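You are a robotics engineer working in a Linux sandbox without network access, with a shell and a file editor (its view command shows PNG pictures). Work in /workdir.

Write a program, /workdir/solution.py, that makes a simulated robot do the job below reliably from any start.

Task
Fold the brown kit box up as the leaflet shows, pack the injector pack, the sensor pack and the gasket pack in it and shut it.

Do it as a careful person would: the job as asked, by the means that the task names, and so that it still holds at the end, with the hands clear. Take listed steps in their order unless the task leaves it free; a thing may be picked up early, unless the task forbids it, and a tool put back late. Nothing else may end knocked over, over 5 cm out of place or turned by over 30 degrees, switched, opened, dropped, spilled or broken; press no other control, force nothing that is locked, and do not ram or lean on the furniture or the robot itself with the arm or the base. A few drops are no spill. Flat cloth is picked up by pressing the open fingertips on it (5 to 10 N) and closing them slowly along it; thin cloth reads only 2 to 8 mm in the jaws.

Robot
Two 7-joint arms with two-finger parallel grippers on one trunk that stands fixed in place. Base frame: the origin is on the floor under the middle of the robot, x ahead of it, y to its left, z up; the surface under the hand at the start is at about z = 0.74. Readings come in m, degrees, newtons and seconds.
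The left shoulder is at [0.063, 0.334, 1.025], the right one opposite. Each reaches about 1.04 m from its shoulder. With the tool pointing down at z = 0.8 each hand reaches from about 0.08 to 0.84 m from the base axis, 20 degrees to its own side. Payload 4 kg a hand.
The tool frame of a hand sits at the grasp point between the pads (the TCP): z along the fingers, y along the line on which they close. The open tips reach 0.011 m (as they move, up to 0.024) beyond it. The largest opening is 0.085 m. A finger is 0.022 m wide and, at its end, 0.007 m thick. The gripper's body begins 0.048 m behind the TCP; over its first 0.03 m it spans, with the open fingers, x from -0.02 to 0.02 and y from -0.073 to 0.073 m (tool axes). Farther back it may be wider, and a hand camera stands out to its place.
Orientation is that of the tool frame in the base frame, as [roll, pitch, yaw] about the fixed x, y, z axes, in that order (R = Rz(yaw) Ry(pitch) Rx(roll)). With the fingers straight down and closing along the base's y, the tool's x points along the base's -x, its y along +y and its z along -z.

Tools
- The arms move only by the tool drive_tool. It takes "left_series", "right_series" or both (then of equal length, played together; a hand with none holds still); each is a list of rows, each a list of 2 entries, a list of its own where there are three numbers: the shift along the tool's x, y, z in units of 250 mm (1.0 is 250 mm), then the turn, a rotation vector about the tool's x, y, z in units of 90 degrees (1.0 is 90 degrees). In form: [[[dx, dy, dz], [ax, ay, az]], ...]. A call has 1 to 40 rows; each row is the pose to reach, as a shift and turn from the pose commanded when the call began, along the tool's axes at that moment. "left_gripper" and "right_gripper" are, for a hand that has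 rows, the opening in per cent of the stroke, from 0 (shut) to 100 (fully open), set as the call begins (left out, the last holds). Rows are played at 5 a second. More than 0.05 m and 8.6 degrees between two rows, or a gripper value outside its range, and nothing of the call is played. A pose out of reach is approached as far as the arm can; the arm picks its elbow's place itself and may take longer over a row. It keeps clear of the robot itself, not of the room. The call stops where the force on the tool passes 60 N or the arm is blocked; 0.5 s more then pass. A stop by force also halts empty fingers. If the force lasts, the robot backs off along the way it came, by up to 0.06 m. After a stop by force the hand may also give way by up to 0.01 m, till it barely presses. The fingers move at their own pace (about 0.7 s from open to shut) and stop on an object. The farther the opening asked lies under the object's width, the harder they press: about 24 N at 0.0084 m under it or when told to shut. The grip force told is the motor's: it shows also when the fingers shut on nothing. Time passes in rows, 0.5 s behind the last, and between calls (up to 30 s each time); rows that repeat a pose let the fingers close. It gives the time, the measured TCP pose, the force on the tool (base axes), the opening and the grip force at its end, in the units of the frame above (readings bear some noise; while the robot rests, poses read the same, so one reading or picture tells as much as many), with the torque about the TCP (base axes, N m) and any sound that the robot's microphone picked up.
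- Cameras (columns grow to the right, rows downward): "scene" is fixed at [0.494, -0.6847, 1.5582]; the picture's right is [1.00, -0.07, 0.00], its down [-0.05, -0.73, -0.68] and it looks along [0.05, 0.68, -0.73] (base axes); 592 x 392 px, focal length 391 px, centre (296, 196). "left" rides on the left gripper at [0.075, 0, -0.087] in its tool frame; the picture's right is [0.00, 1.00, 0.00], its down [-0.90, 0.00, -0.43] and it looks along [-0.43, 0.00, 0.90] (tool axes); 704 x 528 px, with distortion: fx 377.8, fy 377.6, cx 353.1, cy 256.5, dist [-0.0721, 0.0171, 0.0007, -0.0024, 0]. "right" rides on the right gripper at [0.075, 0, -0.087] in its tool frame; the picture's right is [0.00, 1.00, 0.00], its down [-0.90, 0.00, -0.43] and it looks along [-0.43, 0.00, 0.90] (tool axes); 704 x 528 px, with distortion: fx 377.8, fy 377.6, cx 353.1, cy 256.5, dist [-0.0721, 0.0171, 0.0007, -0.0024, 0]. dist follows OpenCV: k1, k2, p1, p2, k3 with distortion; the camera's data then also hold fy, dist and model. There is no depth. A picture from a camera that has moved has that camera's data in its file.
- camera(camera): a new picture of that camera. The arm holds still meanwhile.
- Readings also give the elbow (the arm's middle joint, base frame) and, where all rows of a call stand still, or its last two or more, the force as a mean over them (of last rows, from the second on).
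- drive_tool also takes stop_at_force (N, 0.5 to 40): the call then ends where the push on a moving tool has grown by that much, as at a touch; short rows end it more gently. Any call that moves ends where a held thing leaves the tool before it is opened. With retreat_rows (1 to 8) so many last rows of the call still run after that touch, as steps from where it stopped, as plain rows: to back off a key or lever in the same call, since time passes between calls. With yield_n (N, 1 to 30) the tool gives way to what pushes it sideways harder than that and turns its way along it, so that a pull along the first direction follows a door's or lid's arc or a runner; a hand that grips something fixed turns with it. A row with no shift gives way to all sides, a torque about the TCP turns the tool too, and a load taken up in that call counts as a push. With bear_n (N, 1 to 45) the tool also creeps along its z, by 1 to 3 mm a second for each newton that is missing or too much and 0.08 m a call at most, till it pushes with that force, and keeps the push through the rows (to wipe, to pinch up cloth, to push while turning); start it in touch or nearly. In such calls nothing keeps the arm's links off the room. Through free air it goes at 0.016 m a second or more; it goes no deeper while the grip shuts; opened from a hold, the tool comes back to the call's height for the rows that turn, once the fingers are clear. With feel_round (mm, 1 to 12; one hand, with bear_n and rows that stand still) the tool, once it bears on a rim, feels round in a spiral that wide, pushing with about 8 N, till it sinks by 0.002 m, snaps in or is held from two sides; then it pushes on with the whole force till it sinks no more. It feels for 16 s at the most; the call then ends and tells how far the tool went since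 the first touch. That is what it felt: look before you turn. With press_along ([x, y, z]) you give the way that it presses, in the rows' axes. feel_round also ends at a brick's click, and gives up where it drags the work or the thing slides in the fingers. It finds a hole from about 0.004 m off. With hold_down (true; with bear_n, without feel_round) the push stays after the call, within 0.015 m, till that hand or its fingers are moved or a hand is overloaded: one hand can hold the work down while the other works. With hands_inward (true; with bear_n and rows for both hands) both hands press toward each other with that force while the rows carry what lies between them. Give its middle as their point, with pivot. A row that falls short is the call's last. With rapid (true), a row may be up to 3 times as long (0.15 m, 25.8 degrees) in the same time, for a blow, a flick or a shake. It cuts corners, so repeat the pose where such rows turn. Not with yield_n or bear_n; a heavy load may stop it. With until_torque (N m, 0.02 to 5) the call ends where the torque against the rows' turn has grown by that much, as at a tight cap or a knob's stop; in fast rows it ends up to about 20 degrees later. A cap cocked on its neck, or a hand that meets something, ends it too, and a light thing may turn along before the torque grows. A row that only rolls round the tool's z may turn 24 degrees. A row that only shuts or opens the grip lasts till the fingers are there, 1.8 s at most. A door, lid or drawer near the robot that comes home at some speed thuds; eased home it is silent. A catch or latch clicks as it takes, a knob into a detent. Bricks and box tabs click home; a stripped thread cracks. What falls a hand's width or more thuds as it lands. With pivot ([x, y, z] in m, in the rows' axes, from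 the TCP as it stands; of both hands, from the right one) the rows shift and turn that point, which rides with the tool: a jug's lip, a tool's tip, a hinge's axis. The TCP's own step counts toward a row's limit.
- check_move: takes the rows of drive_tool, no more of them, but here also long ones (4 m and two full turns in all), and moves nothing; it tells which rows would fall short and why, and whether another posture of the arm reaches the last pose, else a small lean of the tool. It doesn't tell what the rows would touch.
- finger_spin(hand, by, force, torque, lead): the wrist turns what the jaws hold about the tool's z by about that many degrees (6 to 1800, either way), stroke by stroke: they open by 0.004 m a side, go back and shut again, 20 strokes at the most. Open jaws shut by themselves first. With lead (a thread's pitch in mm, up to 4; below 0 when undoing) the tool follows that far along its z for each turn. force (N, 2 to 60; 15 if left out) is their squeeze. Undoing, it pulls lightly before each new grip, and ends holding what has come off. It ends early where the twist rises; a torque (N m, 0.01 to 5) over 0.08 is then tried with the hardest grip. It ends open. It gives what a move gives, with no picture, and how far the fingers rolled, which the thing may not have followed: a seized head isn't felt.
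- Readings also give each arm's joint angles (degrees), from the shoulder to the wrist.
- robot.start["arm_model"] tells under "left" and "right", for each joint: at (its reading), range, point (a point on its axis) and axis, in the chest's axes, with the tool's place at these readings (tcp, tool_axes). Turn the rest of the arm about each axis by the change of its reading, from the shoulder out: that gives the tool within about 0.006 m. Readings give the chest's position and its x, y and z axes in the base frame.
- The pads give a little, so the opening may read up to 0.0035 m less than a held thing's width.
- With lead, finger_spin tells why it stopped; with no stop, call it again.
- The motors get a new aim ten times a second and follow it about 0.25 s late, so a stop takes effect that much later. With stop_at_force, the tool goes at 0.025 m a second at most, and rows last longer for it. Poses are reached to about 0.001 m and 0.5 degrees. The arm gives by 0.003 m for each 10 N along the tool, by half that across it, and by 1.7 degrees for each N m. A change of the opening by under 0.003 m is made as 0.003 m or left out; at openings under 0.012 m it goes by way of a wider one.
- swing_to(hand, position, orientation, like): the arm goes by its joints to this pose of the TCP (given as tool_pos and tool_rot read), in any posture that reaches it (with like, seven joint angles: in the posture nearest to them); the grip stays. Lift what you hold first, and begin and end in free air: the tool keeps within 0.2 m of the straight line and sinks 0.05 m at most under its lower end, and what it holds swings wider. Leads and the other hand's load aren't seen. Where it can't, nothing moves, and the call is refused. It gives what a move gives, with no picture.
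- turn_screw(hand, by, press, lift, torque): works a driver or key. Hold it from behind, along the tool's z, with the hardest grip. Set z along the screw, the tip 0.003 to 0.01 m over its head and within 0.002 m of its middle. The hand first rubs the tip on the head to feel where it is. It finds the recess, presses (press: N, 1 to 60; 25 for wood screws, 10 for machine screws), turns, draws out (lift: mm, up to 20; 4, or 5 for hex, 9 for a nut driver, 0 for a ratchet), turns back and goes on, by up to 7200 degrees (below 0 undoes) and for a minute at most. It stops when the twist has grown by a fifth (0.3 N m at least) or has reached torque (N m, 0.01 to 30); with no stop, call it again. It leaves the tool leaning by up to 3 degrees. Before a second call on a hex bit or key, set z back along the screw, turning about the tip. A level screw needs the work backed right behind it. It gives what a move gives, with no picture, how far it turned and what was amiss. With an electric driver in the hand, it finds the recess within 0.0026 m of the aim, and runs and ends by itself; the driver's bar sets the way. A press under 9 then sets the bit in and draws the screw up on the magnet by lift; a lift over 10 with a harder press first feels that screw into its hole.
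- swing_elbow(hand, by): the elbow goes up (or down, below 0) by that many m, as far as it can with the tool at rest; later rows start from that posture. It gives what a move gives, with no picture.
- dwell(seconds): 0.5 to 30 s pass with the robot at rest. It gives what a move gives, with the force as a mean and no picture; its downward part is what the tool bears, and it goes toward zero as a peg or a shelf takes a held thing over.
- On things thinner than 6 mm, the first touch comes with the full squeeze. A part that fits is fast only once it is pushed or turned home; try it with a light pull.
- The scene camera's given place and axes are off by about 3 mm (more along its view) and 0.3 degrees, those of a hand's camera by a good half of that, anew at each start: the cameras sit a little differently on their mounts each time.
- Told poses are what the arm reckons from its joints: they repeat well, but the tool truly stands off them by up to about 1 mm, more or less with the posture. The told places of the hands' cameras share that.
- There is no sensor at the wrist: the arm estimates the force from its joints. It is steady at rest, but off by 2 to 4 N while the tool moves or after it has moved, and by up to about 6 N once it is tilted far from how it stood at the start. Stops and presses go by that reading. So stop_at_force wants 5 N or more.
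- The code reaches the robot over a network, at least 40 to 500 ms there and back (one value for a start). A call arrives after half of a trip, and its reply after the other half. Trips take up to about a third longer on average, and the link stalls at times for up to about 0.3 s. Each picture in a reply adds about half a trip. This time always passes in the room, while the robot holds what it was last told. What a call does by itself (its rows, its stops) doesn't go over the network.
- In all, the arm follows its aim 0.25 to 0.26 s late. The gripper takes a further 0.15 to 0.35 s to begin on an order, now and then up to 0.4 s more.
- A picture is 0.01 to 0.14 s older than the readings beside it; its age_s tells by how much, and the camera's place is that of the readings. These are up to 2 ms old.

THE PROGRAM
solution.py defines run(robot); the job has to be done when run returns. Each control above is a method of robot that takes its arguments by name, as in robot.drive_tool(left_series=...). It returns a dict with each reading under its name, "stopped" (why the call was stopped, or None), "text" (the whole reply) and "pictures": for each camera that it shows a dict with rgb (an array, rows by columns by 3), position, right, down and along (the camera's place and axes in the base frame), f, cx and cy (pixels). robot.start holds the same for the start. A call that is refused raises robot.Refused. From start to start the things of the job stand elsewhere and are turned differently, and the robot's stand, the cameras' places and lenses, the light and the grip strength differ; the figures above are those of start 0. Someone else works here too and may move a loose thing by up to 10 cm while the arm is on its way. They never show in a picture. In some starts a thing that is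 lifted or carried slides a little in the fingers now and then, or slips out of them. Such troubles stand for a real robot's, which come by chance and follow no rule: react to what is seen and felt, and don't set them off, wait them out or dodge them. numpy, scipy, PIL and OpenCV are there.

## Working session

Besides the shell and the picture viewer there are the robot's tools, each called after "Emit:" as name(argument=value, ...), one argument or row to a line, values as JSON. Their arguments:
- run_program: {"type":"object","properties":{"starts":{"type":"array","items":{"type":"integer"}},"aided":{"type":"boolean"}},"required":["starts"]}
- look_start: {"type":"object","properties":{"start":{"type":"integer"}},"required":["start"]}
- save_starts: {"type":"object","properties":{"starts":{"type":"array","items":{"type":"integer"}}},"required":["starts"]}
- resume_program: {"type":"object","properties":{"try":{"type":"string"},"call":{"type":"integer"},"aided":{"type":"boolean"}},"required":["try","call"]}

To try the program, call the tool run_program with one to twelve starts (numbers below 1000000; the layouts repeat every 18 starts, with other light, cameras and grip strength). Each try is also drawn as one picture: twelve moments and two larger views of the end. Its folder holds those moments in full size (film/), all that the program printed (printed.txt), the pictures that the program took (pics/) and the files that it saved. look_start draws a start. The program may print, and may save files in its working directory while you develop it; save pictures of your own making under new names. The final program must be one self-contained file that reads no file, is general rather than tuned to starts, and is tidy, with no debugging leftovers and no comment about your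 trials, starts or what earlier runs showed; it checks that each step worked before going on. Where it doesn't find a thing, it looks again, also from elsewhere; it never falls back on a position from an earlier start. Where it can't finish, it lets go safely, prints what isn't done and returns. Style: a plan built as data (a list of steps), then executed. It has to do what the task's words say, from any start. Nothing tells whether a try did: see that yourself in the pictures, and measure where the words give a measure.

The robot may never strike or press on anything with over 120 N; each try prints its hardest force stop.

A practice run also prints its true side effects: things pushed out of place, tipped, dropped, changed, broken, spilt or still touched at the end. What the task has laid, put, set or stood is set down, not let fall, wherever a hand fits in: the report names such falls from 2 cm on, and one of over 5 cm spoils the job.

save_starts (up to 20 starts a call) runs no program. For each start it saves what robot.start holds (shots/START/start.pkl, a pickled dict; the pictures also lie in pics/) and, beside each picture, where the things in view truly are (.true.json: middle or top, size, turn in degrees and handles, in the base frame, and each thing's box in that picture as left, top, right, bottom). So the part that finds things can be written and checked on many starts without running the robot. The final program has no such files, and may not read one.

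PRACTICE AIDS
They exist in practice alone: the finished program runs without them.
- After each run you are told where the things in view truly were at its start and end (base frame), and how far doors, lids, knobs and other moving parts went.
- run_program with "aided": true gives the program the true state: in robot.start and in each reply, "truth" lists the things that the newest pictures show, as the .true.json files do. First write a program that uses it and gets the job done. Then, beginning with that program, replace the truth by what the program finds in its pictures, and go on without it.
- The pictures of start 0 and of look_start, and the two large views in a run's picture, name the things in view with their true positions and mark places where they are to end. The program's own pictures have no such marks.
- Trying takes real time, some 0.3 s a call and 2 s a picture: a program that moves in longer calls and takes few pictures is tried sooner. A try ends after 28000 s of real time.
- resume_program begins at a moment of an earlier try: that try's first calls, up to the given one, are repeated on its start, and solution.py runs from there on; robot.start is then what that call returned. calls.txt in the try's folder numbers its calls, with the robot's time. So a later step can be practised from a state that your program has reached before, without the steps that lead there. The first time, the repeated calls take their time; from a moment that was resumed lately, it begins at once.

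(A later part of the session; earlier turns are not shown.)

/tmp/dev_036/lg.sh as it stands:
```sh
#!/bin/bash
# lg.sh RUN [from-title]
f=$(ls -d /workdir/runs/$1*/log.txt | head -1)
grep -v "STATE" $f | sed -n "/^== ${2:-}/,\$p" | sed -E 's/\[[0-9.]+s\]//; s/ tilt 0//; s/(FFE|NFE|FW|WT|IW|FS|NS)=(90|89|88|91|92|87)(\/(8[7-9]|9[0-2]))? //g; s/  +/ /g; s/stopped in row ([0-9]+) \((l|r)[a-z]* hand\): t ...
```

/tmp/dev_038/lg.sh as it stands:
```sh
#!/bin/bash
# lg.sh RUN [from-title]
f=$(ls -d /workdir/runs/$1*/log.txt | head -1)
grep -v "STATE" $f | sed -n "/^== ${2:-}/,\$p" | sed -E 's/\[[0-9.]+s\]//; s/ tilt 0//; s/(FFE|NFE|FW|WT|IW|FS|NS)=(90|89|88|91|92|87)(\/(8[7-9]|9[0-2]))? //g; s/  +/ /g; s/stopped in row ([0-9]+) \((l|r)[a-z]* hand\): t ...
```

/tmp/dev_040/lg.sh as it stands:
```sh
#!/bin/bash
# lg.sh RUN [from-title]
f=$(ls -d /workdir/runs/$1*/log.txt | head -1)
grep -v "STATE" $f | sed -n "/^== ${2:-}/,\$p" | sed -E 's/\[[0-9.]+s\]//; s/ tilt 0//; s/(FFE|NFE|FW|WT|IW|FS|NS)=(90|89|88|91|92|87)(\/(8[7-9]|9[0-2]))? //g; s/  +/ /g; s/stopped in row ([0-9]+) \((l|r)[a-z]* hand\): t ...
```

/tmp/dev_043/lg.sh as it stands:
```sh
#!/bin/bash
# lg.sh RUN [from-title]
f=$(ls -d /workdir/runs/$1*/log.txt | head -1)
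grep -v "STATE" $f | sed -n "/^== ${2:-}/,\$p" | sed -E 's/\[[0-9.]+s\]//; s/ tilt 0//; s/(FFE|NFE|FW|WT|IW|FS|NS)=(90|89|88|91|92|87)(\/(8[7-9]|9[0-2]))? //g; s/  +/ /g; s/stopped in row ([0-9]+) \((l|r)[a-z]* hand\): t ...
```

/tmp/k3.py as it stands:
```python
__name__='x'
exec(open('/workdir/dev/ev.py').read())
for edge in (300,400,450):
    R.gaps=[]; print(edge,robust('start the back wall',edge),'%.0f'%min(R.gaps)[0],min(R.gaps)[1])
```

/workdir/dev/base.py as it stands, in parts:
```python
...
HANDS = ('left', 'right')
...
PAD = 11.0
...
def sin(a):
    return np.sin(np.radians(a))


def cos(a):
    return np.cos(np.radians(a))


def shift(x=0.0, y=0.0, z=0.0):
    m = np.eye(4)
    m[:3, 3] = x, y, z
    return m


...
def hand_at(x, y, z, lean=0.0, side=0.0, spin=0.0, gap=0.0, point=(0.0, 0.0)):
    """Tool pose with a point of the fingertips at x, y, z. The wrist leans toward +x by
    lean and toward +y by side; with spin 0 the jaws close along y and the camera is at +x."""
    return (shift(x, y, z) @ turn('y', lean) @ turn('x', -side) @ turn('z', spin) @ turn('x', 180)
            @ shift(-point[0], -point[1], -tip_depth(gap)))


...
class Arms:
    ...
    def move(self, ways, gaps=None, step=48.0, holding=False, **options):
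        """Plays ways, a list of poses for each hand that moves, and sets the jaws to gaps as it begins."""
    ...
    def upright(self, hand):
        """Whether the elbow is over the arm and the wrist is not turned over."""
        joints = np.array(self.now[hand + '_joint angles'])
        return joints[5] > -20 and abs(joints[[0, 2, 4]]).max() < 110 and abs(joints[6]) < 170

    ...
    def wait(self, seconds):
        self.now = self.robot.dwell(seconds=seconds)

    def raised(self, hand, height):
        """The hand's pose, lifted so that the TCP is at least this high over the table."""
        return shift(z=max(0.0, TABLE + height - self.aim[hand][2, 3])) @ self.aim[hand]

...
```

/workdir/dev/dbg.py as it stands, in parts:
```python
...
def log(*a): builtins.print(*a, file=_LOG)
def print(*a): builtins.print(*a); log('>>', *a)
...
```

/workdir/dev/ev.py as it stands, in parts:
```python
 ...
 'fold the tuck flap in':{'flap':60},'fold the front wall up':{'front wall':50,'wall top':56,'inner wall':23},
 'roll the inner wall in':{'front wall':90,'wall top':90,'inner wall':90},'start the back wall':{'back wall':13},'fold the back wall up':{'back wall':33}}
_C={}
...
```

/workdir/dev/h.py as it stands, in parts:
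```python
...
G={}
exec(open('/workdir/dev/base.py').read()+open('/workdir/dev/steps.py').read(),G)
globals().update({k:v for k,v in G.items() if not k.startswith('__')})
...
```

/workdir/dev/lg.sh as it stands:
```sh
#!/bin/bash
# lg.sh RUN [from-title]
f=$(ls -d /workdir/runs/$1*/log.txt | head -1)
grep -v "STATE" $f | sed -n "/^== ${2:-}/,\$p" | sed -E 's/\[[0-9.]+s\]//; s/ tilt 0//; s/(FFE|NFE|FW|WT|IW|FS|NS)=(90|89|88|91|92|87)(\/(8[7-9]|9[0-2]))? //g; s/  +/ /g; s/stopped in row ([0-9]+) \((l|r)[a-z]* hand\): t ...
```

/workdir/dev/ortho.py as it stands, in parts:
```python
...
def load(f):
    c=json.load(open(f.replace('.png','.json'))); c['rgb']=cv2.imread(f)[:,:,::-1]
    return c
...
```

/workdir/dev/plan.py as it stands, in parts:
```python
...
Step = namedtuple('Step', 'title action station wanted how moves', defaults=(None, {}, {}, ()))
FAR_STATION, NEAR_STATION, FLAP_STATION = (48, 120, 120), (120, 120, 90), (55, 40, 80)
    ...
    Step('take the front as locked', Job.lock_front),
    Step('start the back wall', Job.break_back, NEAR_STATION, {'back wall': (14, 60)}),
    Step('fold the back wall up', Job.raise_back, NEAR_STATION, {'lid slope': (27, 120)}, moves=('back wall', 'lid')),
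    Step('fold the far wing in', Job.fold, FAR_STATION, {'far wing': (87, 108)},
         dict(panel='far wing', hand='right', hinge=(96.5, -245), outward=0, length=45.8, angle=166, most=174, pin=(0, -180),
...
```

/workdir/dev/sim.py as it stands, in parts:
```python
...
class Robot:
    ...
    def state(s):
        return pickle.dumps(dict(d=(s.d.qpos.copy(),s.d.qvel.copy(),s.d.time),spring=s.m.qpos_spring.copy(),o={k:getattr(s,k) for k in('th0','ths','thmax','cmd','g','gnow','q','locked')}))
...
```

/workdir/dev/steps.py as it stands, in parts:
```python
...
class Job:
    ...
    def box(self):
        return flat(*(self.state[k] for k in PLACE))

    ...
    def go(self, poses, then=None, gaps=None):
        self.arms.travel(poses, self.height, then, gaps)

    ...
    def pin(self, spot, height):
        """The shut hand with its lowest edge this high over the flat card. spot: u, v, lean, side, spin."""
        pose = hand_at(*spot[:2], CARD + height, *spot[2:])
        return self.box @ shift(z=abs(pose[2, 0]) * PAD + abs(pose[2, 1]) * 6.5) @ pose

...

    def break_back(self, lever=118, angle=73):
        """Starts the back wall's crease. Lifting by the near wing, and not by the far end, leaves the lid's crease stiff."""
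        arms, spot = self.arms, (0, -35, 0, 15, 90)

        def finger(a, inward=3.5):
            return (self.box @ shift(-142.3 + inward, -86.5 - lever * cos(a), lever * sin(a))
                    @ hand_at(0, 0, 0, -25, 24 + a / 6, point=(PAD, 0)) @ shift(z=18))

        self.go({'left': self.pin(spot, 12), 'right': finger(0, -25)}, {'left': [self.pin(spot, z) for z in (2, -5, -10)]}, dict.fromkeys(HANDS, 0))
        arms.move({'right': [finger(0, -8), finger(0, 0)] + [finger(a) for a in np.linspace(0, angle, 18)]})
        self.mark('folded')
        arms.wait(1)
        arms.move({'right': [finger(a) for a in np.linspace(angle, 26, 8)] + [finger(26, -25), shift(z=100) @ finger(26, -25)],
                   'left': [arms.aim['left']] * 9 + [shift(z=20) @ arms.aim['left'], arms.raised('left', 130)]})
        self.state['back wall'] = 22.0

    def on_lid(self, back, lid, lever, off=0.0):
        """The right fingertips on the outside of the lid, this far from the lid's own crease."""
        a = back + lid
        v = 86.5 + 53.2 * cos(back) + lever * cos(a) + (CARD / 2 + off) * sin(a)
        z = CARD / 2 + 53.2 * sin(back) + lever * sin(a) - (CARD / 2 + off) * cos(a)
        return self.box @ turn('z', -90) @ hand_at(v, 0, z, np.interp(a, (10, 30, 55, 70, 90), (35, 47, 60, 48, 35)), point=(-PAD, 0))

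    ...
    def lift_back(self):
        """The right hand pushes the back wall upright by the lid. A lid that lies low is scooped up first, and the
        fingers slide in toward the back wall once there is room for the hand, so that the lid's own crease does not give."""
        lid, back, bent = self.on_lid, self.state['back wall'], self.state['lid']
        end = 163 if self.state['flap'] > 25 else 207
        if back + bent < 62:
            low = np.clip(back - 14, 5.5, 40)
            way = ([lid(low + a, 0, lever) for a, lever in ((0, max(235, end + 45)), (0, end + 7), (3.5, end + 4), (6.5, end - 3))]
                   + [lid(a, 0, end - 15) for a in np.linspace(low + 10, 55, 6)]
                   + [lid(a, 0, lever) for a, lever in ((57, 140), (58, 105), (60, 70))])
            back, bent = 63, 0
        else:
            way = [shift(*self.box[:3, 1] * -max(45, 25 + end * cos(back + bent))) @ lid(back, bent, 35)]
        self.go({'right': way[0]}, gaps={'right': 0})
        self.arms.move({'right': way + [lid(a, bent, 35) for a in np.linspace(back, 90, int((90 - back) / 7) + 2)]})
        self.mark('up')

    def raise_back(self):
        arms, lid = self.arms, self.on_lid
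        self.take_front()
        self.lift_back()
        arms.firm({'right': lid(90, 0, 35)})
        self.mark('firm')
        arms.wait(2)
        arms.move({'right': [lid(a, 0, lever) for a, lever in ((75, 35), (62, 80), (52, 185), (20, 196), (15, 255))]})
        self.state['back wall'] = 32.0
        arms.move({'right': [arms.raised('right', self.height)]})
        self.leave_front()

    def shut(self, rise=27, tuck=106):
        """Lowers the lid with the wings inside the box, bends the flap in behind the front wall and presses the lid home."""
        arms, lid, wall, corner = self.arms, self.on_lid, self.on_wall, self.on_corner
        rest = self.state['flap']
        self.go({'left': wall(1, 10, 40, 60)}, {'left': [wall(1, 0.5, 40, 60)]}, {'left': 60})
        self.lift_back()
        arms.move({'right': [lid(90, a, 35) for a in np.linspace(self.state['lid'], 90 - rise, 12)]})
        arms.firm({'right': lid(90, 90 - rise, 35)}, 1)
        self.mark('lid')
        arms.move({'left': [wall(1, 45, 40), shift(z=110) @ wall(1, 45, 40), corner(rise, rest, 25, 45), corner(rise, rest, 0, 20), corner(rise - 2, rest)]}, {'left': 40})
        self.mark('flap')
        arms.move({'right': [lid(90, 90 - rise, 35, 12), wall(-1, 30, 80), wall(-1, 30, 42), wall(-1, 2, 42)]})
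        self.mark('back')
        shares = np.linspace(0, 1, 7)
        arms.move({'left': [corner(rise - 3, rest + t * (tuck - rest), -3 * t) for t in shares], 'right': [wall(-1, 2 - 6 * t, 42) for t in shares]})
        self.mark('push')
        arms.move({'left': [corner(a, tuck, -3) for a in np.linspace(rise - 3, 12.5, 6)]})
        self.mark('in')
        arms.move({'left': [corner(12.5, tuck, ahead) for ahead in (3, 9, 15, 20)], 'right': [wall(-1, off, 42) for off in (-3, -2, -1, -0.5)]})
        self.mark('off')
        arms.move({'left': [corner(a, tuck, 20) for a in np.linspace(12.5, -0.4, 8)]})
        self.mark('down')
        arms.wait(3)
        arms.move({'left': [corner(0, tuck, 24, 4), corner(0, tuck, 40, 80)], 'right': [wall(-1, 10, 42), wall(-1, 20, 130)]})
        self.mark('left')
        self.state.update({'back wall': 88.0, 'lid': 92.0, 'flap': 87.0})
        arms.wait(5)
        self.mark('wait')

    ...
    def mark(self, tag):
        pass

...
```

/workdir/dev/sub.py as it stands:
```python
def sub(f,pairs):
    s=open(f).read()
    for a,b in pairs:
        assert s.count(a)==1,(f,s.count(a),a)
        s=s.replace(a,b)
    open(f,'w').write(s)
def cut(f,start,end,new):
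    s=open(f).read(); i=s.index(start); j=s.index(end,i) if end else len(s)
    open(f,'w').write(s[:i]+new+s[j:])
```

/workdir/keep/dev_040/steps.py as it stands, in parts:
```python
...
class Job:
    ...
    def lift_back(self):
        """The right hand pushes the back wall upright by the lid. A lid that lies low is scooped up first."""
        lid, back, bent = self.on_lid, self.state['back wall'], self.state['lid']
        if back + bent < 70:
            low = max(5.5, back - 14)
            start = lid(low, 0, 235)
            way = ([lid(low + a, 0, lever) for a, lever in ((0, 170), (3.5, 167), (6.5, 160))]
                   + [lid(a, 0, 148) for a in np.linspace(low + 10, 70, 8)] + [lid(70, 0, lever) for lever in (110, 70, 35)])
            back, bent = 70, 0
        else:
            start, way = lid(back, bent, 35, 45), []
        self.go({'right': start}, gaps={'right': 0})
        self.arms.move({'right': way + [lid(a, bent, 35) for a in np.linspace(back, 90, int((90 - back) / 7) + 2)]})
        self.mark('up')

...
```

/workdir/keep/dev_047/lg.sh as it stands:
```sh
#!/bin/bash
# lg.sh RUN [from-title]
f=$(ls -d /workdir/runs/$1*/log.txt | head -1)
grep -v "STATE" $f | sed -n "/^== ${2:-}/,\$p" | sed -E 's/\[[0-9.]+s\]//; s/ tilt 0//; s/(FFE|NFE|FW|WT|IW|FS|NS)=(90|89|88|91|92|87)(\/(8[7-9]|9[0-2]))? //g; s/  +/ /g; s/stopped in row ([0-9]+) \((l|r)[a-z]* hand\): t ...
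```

```bash
cd /workdir; cat > /tmp/e5.py <<'EOF'
exec(open('/workdir/dev/sub.py').read())
S='/workdir/dev/steps.py'
cut(S,"    def break_back(self","    def on_lid(self",'''    def raise_back(self, lever=118, angle=93):
        """Folds the back wall upright. Lifting by the near wing, and not by the far end, leaves the lid's crease stiff."""
        arms, spot, first = self.arms, (0, -35, 0, 15, 90), max(0.0, self.state['back wall'] - 12)

        def finger(a, inward=3.5):
            return (self.box @ shift(-142.3 + inward, -86.5 - lever * cos(a), lever * sin(a))
                    @ hand_at(0, 0, 0, -25, 24 + a / 5.5, point=(PAD, 0)) @ shift(z=18))

        self.go({'left': self.pin(spot, 12), 'right': finger(first, -25)}, {'left': [self.pin(spot, z) for z in (2, -5, -10)]}, dict.fromkeys(HANDS, 0))
        arms.move({'right': [finger(first, -8), finger(first, 0)] + [finger(a) for a in np.linspace(first, angle, 24)]})
        self.mark('folded')
        arms.wait(2)
        arms.move({'right': [finger(a) for a in np.linspace(angle, 34, 10)] + [finger(34, -25), shift(z=100) @ finger(34, -25)],
                   'left': [arms.aim['left']] * 11 + [shift(z=20) @ arms.aim['left'], arms.raised('left', 130)]})
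        self.state['back wall'] = 32.0

''')
s=open(S).read(); i=s.index("    def raise_back(self):"); j=s.index("    def shut(self",i); open(S,'w').write(s[:i]+s[j:])
sub(S,[("""        end = 163 if self.state['flap'] > 25 else 207
""",""),
("lever in ((0, max(235, end + 45)), (0, end + 7), (3.5, end + 4), (6.5, end - 3))]","lever in ((0, 235), (0, 170), (3.5, 167), (6.5, 160))]"),
("lid(a, 0, end - 15)","lid(a, 0, 148)"),
("((57, 140), (58, 105), (60, 70))","((57, 125), (58, 100), (59, 75), (61, 55))"),
("25 + end * cos(back + bent)","25 + 163 * cos(back + bent)")])
P='/workdir/dev/plan.py'
cut(P,"    Step('start the back wall'","    Step('fold the far wing in'","""    Step('fold the back wall up', Job.raise_back, NEAR_STATION, {'lid slope': (24, 120)}, moves=('back wall', 'lid')),
""")
EOF
python3 /tmp/e5.py; sed -i "s/'start the back wall'/'fold the back wall up'/" /tmp/k3.py; python3 /tmp/k3.py; python3 - <<'EOF'
import re,glob
for r in ('042_start21','047_start40','047_start43'):
    f=f'/workdir/runs/{r}/log.txt'; s=open(f).read()
    s=s.replace('== fold the back wall up','== old back wall').replace('== start the back wall','== fold the back wall up'); open(f,'w').write(s)
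EOF
python3 dev/mk.py "resume=042_start21:fold the back wall up" "last=fold the far wing in"
```

```text
300  l d[382,512] s 20 j6> 16 j7 108 dq  9| r d[357,614] s 26 j6> 35 j7 127 dq  7| 48 wrist/camera
400  l d[482,594] s 28 j6> 32 j7 103 dq  8| r d[371,665] s 23 j6> 29 j7 114 dq  9| 48 wrist/camera
450  l d[532,637] s 28 j6> 39 j7 103 dq  8| r d[388,698] s 23 j6> 27 j7 105 dq 12| 48 wrist/camera
resume 042_start21 call 135
1214 lines
```

Emit:
resume_program(
  try="042_start21",
  call=135,
  aided=true,
)

```text
start 21: the program ran to its end; ended at 362 s after 32 calls; force stops 0; side effects: none; picture: runs/048_start21/film.png
truly, at the start (base frame, m): brown kit box middle [0.572, 0.078, 0.741], turned 178.0 degrees; injector pack middle [0.804, 0.256, 0.753], turned 174.0 degrees; brown kit box inside top [0.572, 0.077, 0.743], turned 178.0 degrees; sensor pack middle [0.506, 0.35, 0.753], turned 143.0 degrees; gasket pack middle [0.504, -0.47, 0.75], turned 150.0 degrees; brown kit box right front ear middle [0.448, 0.195, 0.741], turned to -0.0 degrees (shut 90.0, open 0.0); brown kit box lid flap middle [0.562, -0.246, 0.741], turned to 0.0 degrees (shut 90.0, open 0.0); brown kit box right lid wing middle [0.447, -0.142, 0.741], turned to 0.0 degrees (shut 90.0, open 0.0); brown kit box wall top middle [0.577, 0.221, 0.741], turned to -0.0 degrees (shut 90.0, open 0.0); brown kit box lid middle [0.565, -0.143, 0.741], turned to 0.0 degrees (shut 90.0, open 0.0); brown kit box inner wall middle [0.578, 0.251, 0.741], turned to -0.0 degrees (shut 90.0, open 0.0); brown kit box front wall middle [0.576, 0.192, 0.741], turned to -0.0 degrees (shut 90.0, open 0.0); brown kit box right side middle [0.444, 0.083, 0.741], turned to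 0.0 degrees (shut 90.0, open 0.0); brown kit box back wall middle [0.568, -0.035, 0.741], turned to -0.0 degrees (shut 90.0, open 0.0); brown kit box right back ear middle [0.441, -0.03, 0.741], turned to 0.0 degrees (shut 90.0, open 0.0); brown kit box left lid wing middle [0.682, -0.15, 0.741], turned to 0.0 degrees (shut 90.0, open 0.0)
truly, at the end (base frame, m): brown kit box middle [0.454, 0.107, 0.784], turned 179.0 degrees; injector pack middle [0.804, 0.256, 0.753], turned 174.0 degrees; brown kit box inside top [0.454, 0.105, 0.784], turned 179.0 degrees; sensor pack middle [0.511, 0.459, 0.753], turned 180.0 degrees; gasket pack middle [0.504, -0.47, 0.75], turned 150.0 degrees; brown kit box wall top middle [0.455, 0.154, 0.871], turned to 87.5 degrees (shut 90.0, open 0.0); brown kit box front wall middle [0.455, 0.17, 0.849], turned to 89.5 degrees (shut 90.0, open 0.0); brown kit box inner wall middle [0.455, 0.164, 0.846], turned to 91.7 degrees (shut 90.0, open 0.0); brown kit box left side middle [0.555, 0.092, 0.807], turned to 89.9 degrees (shut 90.0, open 0.0); brown kit box right side middle [0.352, 0.097, 0.807], turned to 89.2 degrees (shut 90.0, open 0.0); brown kit box left back ear middle [0.524, 0.019, 0.766], turned to 86.6 degrees (shut 90.0, open 0.0); brown kit box right back ear middle [0.379, 0.022, 0.766], turned to 86.9 degrees (shut 90.0, open 0.0); brown kit box back wall middle [0.452, 0.005, 0.742], turned to 29.6 degrees (shut 90.0, open 0.0); brown kit box left lid wing middle [0.544, -0.109, 0.762], turned to 94.2 degrees (shut 90.0, open 0.0); brown kit box lid middle [0.449, -0.103, 0.742], turned to -0.5 degrees (shut 90.0, open 0.0); brown kit box right lid wing middle [0.331, -0.104, 0.742], turned to 1.4 degrees (shut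 90.0, open 0.0)
truly, parts that move: brown kit box right front ear turns from 90 (shut) to 0 (open) degrees: -0 at the start, -0 to -0 on the way, -0 at the end; brown kit box lid flap turns from 90 (shut) to 0 (open) degrees: 0 at the start, 0 to 0 on the way, 0 at the end; brown kit box right lid wing turns from 90 (shut) to 0 (open) degrees: 0 at the start, 0 to 6.6 on the way, 1.4 at the end; brown kit box wall top turns from 90 (shut) to 0 (open) degrees: -0 at the start, -0 to 89.3 on the way, 87.5 at the end; brown kit box lid turns from 90 (shut) to 0 (open) degrees: 0 at the start, -1.7 to 6.4 on the way, -0.5 at the end; brown kit box inner wall turns from 90 (shut) to 0 (open) degrees: -0 at the start, -0 to 92.2 on the way, 91.7 at the end; brown kit box front wall turns from 90 (shut) to 0 (open) degrees: -0 at the start, -0 to 89.6 on the way, 89.5 at the end; brown kit box right side turns from 90 (shut) to 0 (open) degrees: 0 at the start, 0 to 89.2 on the way, 89.2 at the end
The box is folded, packed and shut.
```

```bash
cd /workdir; dev/lg.sh 048 | sed -E 's/(IW|WT)=[0-9/]+ //g' | head -30
```

```text
== fold the back wall up #135 t=283 edge=402.0
 front #138 t=290 FBE=87 NBE=87 box [ 0.4 -0.6] 0.5 l[ 0 -1 1]g9.6 r[-2 3 1]g85.3
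 fit #143 t=296 0.93 at (121,100,0.1) err (-0.2,-0.4,0.1) FBE=88/87 NBE=89/87 
 folded #145 t=309 BW=88 FBE=90 L=6 NBE=90 NWG=7 box [ 3.2 -1.6] 0.9 l[-2 1 20]g0.0 r[-4 1 1]g0.0
 fit #150 t=318 0.93 at (123,99,1.4) err (-0.2,0.2,-0.6) FBE=88/87 NBE=89/88 BW=33/34 
== fold the far wing in #150 t=318 edge=402.0
 front #153 t=329 BW=34 FBE=87 NBE=88 box [ 0.2 -0.2] 0.6 l[-1 0 2]g9.6 r[0 2 2]g84.8
 fit #158 t=335 0.89 at (48,121,0.1) err (0.4,-0.3,0.1) FBE=88/87 NBE=90/87 BW=30/32 
 set #160 t=347 BW=30 FBE=87 FWG=37 NBE=87 NWG=1 box [ 2.8 -1.5] -1.1 tilt 30 l[-3 1 23]g86.8 r[ 7 -3 -2]g0.0
 folded #162 t=354 BW=30 FBE=87 FWG=165 NBE=87 NWG=1 box [ 3.8 -1.5] -1.1 tilt 30 l[-3 1 22]g86.8 r[ 2 -3 3]g0.0
 ! #163 held-left l10
 fit #167 t=361 0.94 at (52,119,-1.4) ONLID err (-0.1,0.7,-0.4) FBE=86/87 NBE=86/87 BW=30/30 FWG=94/94 
>> The box is folded, packed and shut.
```

```bash
cd /workdir; cp -r dev keep/dev_048; cat > /tmp/d1.py <<'EOF'
import pickle,glob,numpy as np,re,os
np.set_printoptions(precision=0,suppress=True)
for d in sorted(glob.glob('/workdir/runs/0*')):
    if not os.path.exists(d+'/shots.pkl') or int(d.split('/')[-1][:3])<24: continue
    f=open(d+'/shots.pkl','rb'); S=[]
    try:
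        while True:
            s=pickle.load(f); S+=s if isinstance(s,list) else [s]
    except EOFError: pass
    if not S or S[0].get('call',99)>15: continue
    n=int(d.split('start')[1]); last={}; out=[]
    for s in S:
        for t in s.get('truth') or []:
            k=t['name']
            if k.endswith('pack') or k=='brown kit box':
                c=np.array(t['centre'][:2])*1000
                if k in last:
                    dd=np.linalg.norm(c-last[k][0])
                    if k=='brown kit box':
                        e=np.linalg.norm(c-[s['state']['x'],s['state']['y']]) if s['state'].get('x') else 0
                        if dd>15 and e>25: out.append(f'BOX#{s["call"]} {dd:.0f}/{e:.0f}')
                    elif 6<dd<104: out.append(f'{k[:3]}#{last[k][1]}-{s["call"]} {last[k][0]}>{c}')
                last[k]=(c,s['call'])
    print(d.split('/')[-1],S[-1]['call'],*out)
EOF
python3 /tmp/d1.py | cut -c1-260
```

```text
034_start12 122
034_start4 185
034_start7 335 BOX#22 41/28 BOX#251 27/26 inj#234-251 [562.  -8.]>[563.  19.] sen#234-251 [539.  59.]>[539.  85.] gas#234-251 [628.  49.]>[627.  76.] inj#252-259 [563.  19.]>[562.  -9.] sen#252-259 [539.  85.]>[539.  57.] gas#252-259 [627.  76.]>[628.  48.] BO
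036_start12 99
036_start15 258 inj#241-257 [562.  -7.]>[562.   2.] sen#241-257 [542.  59.]>[543.  69.] gas#241-257 [628.  51.]>[629.  60.]
036_start5 248 inj#179-185 [786. 464.]>[710. 471.] inj#188-197 [710. 471.]>[711. 521.] inj#231-247 [462.  11.]>[463.  18.] sen#231-247 [443.  78.]>[443.  86.] gas#231-247 [528.  69.]>[529.  77.]
038_start22 257
038_start25 159 inj#26-34 [673. 398.]>[590. 460.]
038_start30 136
040_start20 267 inj#26-34 [635. 380.]>[588. 461.]
040_start21 245 sen#28-36 [506. 350.]>[536. 440.]
040_start25 235 inj#26-34 [673. 398.]>[589. 459.]
040_start30 250 inj#232-249 [511.   3.]>[513.  10.] sen#232-249 [490.  69.]>[492.  77.] gas#232-249 [577.  60.]>[579.  67.]
042_start21 181 sen#28-35 [506. 350.]>[482. 419.] sen#37-45 [482. 419.]>[511. 459.]
042_start22 233
047_start40 254
047_start41 269 inj#213-221 [786. 464.]>[712. 520.]
047_start43 253
047_start44 277
```

```bash
cd /workdir; dev/lg.sh 042_start21 | sed -n '/== fold the far side/,/== fold the near side/p' | cut -c1-150 | head -16; grep -h "could not\|slipped\|missed\|did not get\|has moved" runs/0[34]*/printed.txt | sort | uniq -c; cat > /tmp/d2.py <<'EOF'
import pickle,glob,numpy as np,json,os
np.set_printoptions(precision=0,suppress=True)
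for d in sorted(glob.glob('/workdir/runs/0*')):
    if not os.path.exists(d+'/shots.pkl') or int(d.split('/')[-1][:3])<30: continue
    f=open(d+'/shots.pkl','rb'); S=[]
    try:
        while True:
            s=pickle.load(f); S+=s if isinstance(s,list) else [s]
    except EOFError: pass
    if not S or S[0].get('call',99)>15: continue
    n=int(d.split('start')[1])%18; T={}
    for g in glob.glob(f'/workdir/shots/{n}/pics/*.true.json'):
        j=json.load(open(g)); T.update({t['name']:t for t in (j if isinstance(j,list) else j['things'])})
    first={}
    for s in S:
        for t in s.get('truth') or []: first.setdefault(t['name'],t)
    print(d.split('/')[-1],[round(1000*float(np.linalg.norm(np.subtract(first[k]['centre'],T[k]['centre'])))) for k in first if k.endswith(('pack','box')) and k in T],end='; ')
EOF
python3 /tmp/d2.py
```

```text
== fold the far side up #23 t=41 edge=402.0
 packs sen [506.8 350.5] e[ 0.8 0.5 -1. ]
 packs sen [505.3 349.1] e[-0.7 -0.9 -0.7]
 held #31 t=53 box [0. 0.2] 0.1 l[ 0 -1 1]g42.4 r[0 1 1]g85.3
 packs sen [483.1 417.5] e[ 1.1 -1.5 -0.5]
 packs sen [482.4 417.6] e[ 0.4 -1.4 -0.5]
 held #40 t=66 box [0. 0.2] 0.1 l[ 0 -1 0]g46.8 r[0 0 2]g85.3
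 down #42 t=70 box [0. 0.2] 0.1 l[-1 0 1]g46.8 r[0 0 2]g85.3
 fit #48 t=77 0.96 at (170,78,-2.1) err (-0.1,0.1,-0.1) 
 fit #55 t=89 0.94 at (136,121,-0.1) err (-0.9,-0.2,-0.1) 
 fit #60 t=98 0.92 at (52,120,0.2) err (0.1,-0.6,0.2) 
 set #62 t=107 FS=30 box [-3.1 1.6] 1.8 tilt 1 l[ 8 3 -1]g0.0 r[-4 -1 21]g86.8
 folded #67 t=118 FBE=-48 FFE=-47 FS=152 box [-4.1 1.6] 1.8 l[ 2 2 14]g0.0 r[-5 -1 20]g86.8
 ! #68 held-left r10
 fit #72 t=125 0.93 at (48,121,1.6) err (0.3,-0.3,-0.4) FFE=-21/-22 FBE=-22/-22 
== fold the near side up #72 t=125 edge=402.0
      4 pack the injector pack: the injector pack could not be taken
034_start12 [0, 0, 0, 0]; 034_start4 [0, 0, 0, 0]; 034_start7 [0, 0, 0, 0]; 036_start12 [0, 0, 0, 0]; 036_start15 [0, 0, 0, 0]; 036_start5 [0, 0, 0, 0]; 038_start22 [0, 0, 0, 0]; 038_start25 [0, 0, 0, 0]; 038_start30 [0, 0, 0, 1]; 040_start20 [0, 0, 0, 0]; 040_start21 [0, 0, 0, 0]; 040_start25 [0, 0, 0, 0]; 040_start30 [0, 0, 0, 1]; 042_start21 [0, 0, 0, 0]; 042_start22 [0, 0, 0, 0]; 047_start40 [0, 0, 0, 0]; 047_start41 [0, 0, 1, 0]; 047_start43 [0, 0, 0, 0]; 047_start44 [0, 0, 0, 0]; 
```

```bash
cd /workdir; sed -i "s/,'start the back wall':{'back wall':13}//" dev/ev.py; CL=35 python3 dev/fake.py 6 11 15; python3 dev/mk.py; cat > dev/brief.sh <<'EOF'
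#!/bin/bash
# brief.sh RUN: one block for each start of a run
for d in /workdir/runs/$1*; do r=$(basename $d); echo "--- $r"
/workdir/dev/lg.sh $r | grep -E "^ !|>>|NONE|Traceback|Error" | grep -v "held-left\|click, click\|is folded, packed" | cut -c1-150
/workdir/dev/lg.sh $r "fold the back wall" | grep -E "^ (folded|up|push|wait) " | sed -E 's/(FBE|NBE|IW|WT)=[0-9/]+ //g; s/ box.*//; s/#[0-9]+ t=[0-9]+ //' | awk '{printf "%s;",$0} END {print ""}' | sed -E 's/(FWG|NWG)=9[0-9] ?//g' | cut -c1-230
grep -o "fit .* at" $d/log.txt | awk '{print $4}' | sort -n | head -1
done
EOF
chmod +x dev/brief.sh
```

```text
--- 6 edge 303 The box is folded, packed and shut.
   t=498 calls=172 sen>[413. 440.] inj>[411.  20.] sen>[391.  86.] gas>[477.  77.]
--- 11 edge 353 The box is folded, packed and shut.
   t=516 calls=181 sen>[438. 520.] gas>[ 538. -380.] inj>[461.  10.] sen>[441.  76.] gas>[527.  67.]
--- 15 edge 453 The box is folded, packed and shut.
   t=516 calls=181 inj>[688. 440.] sen>[563. 440.] inj>[561.  -9.] sen>[541.  57.] gas>[627.  48.]
1212 lines
```

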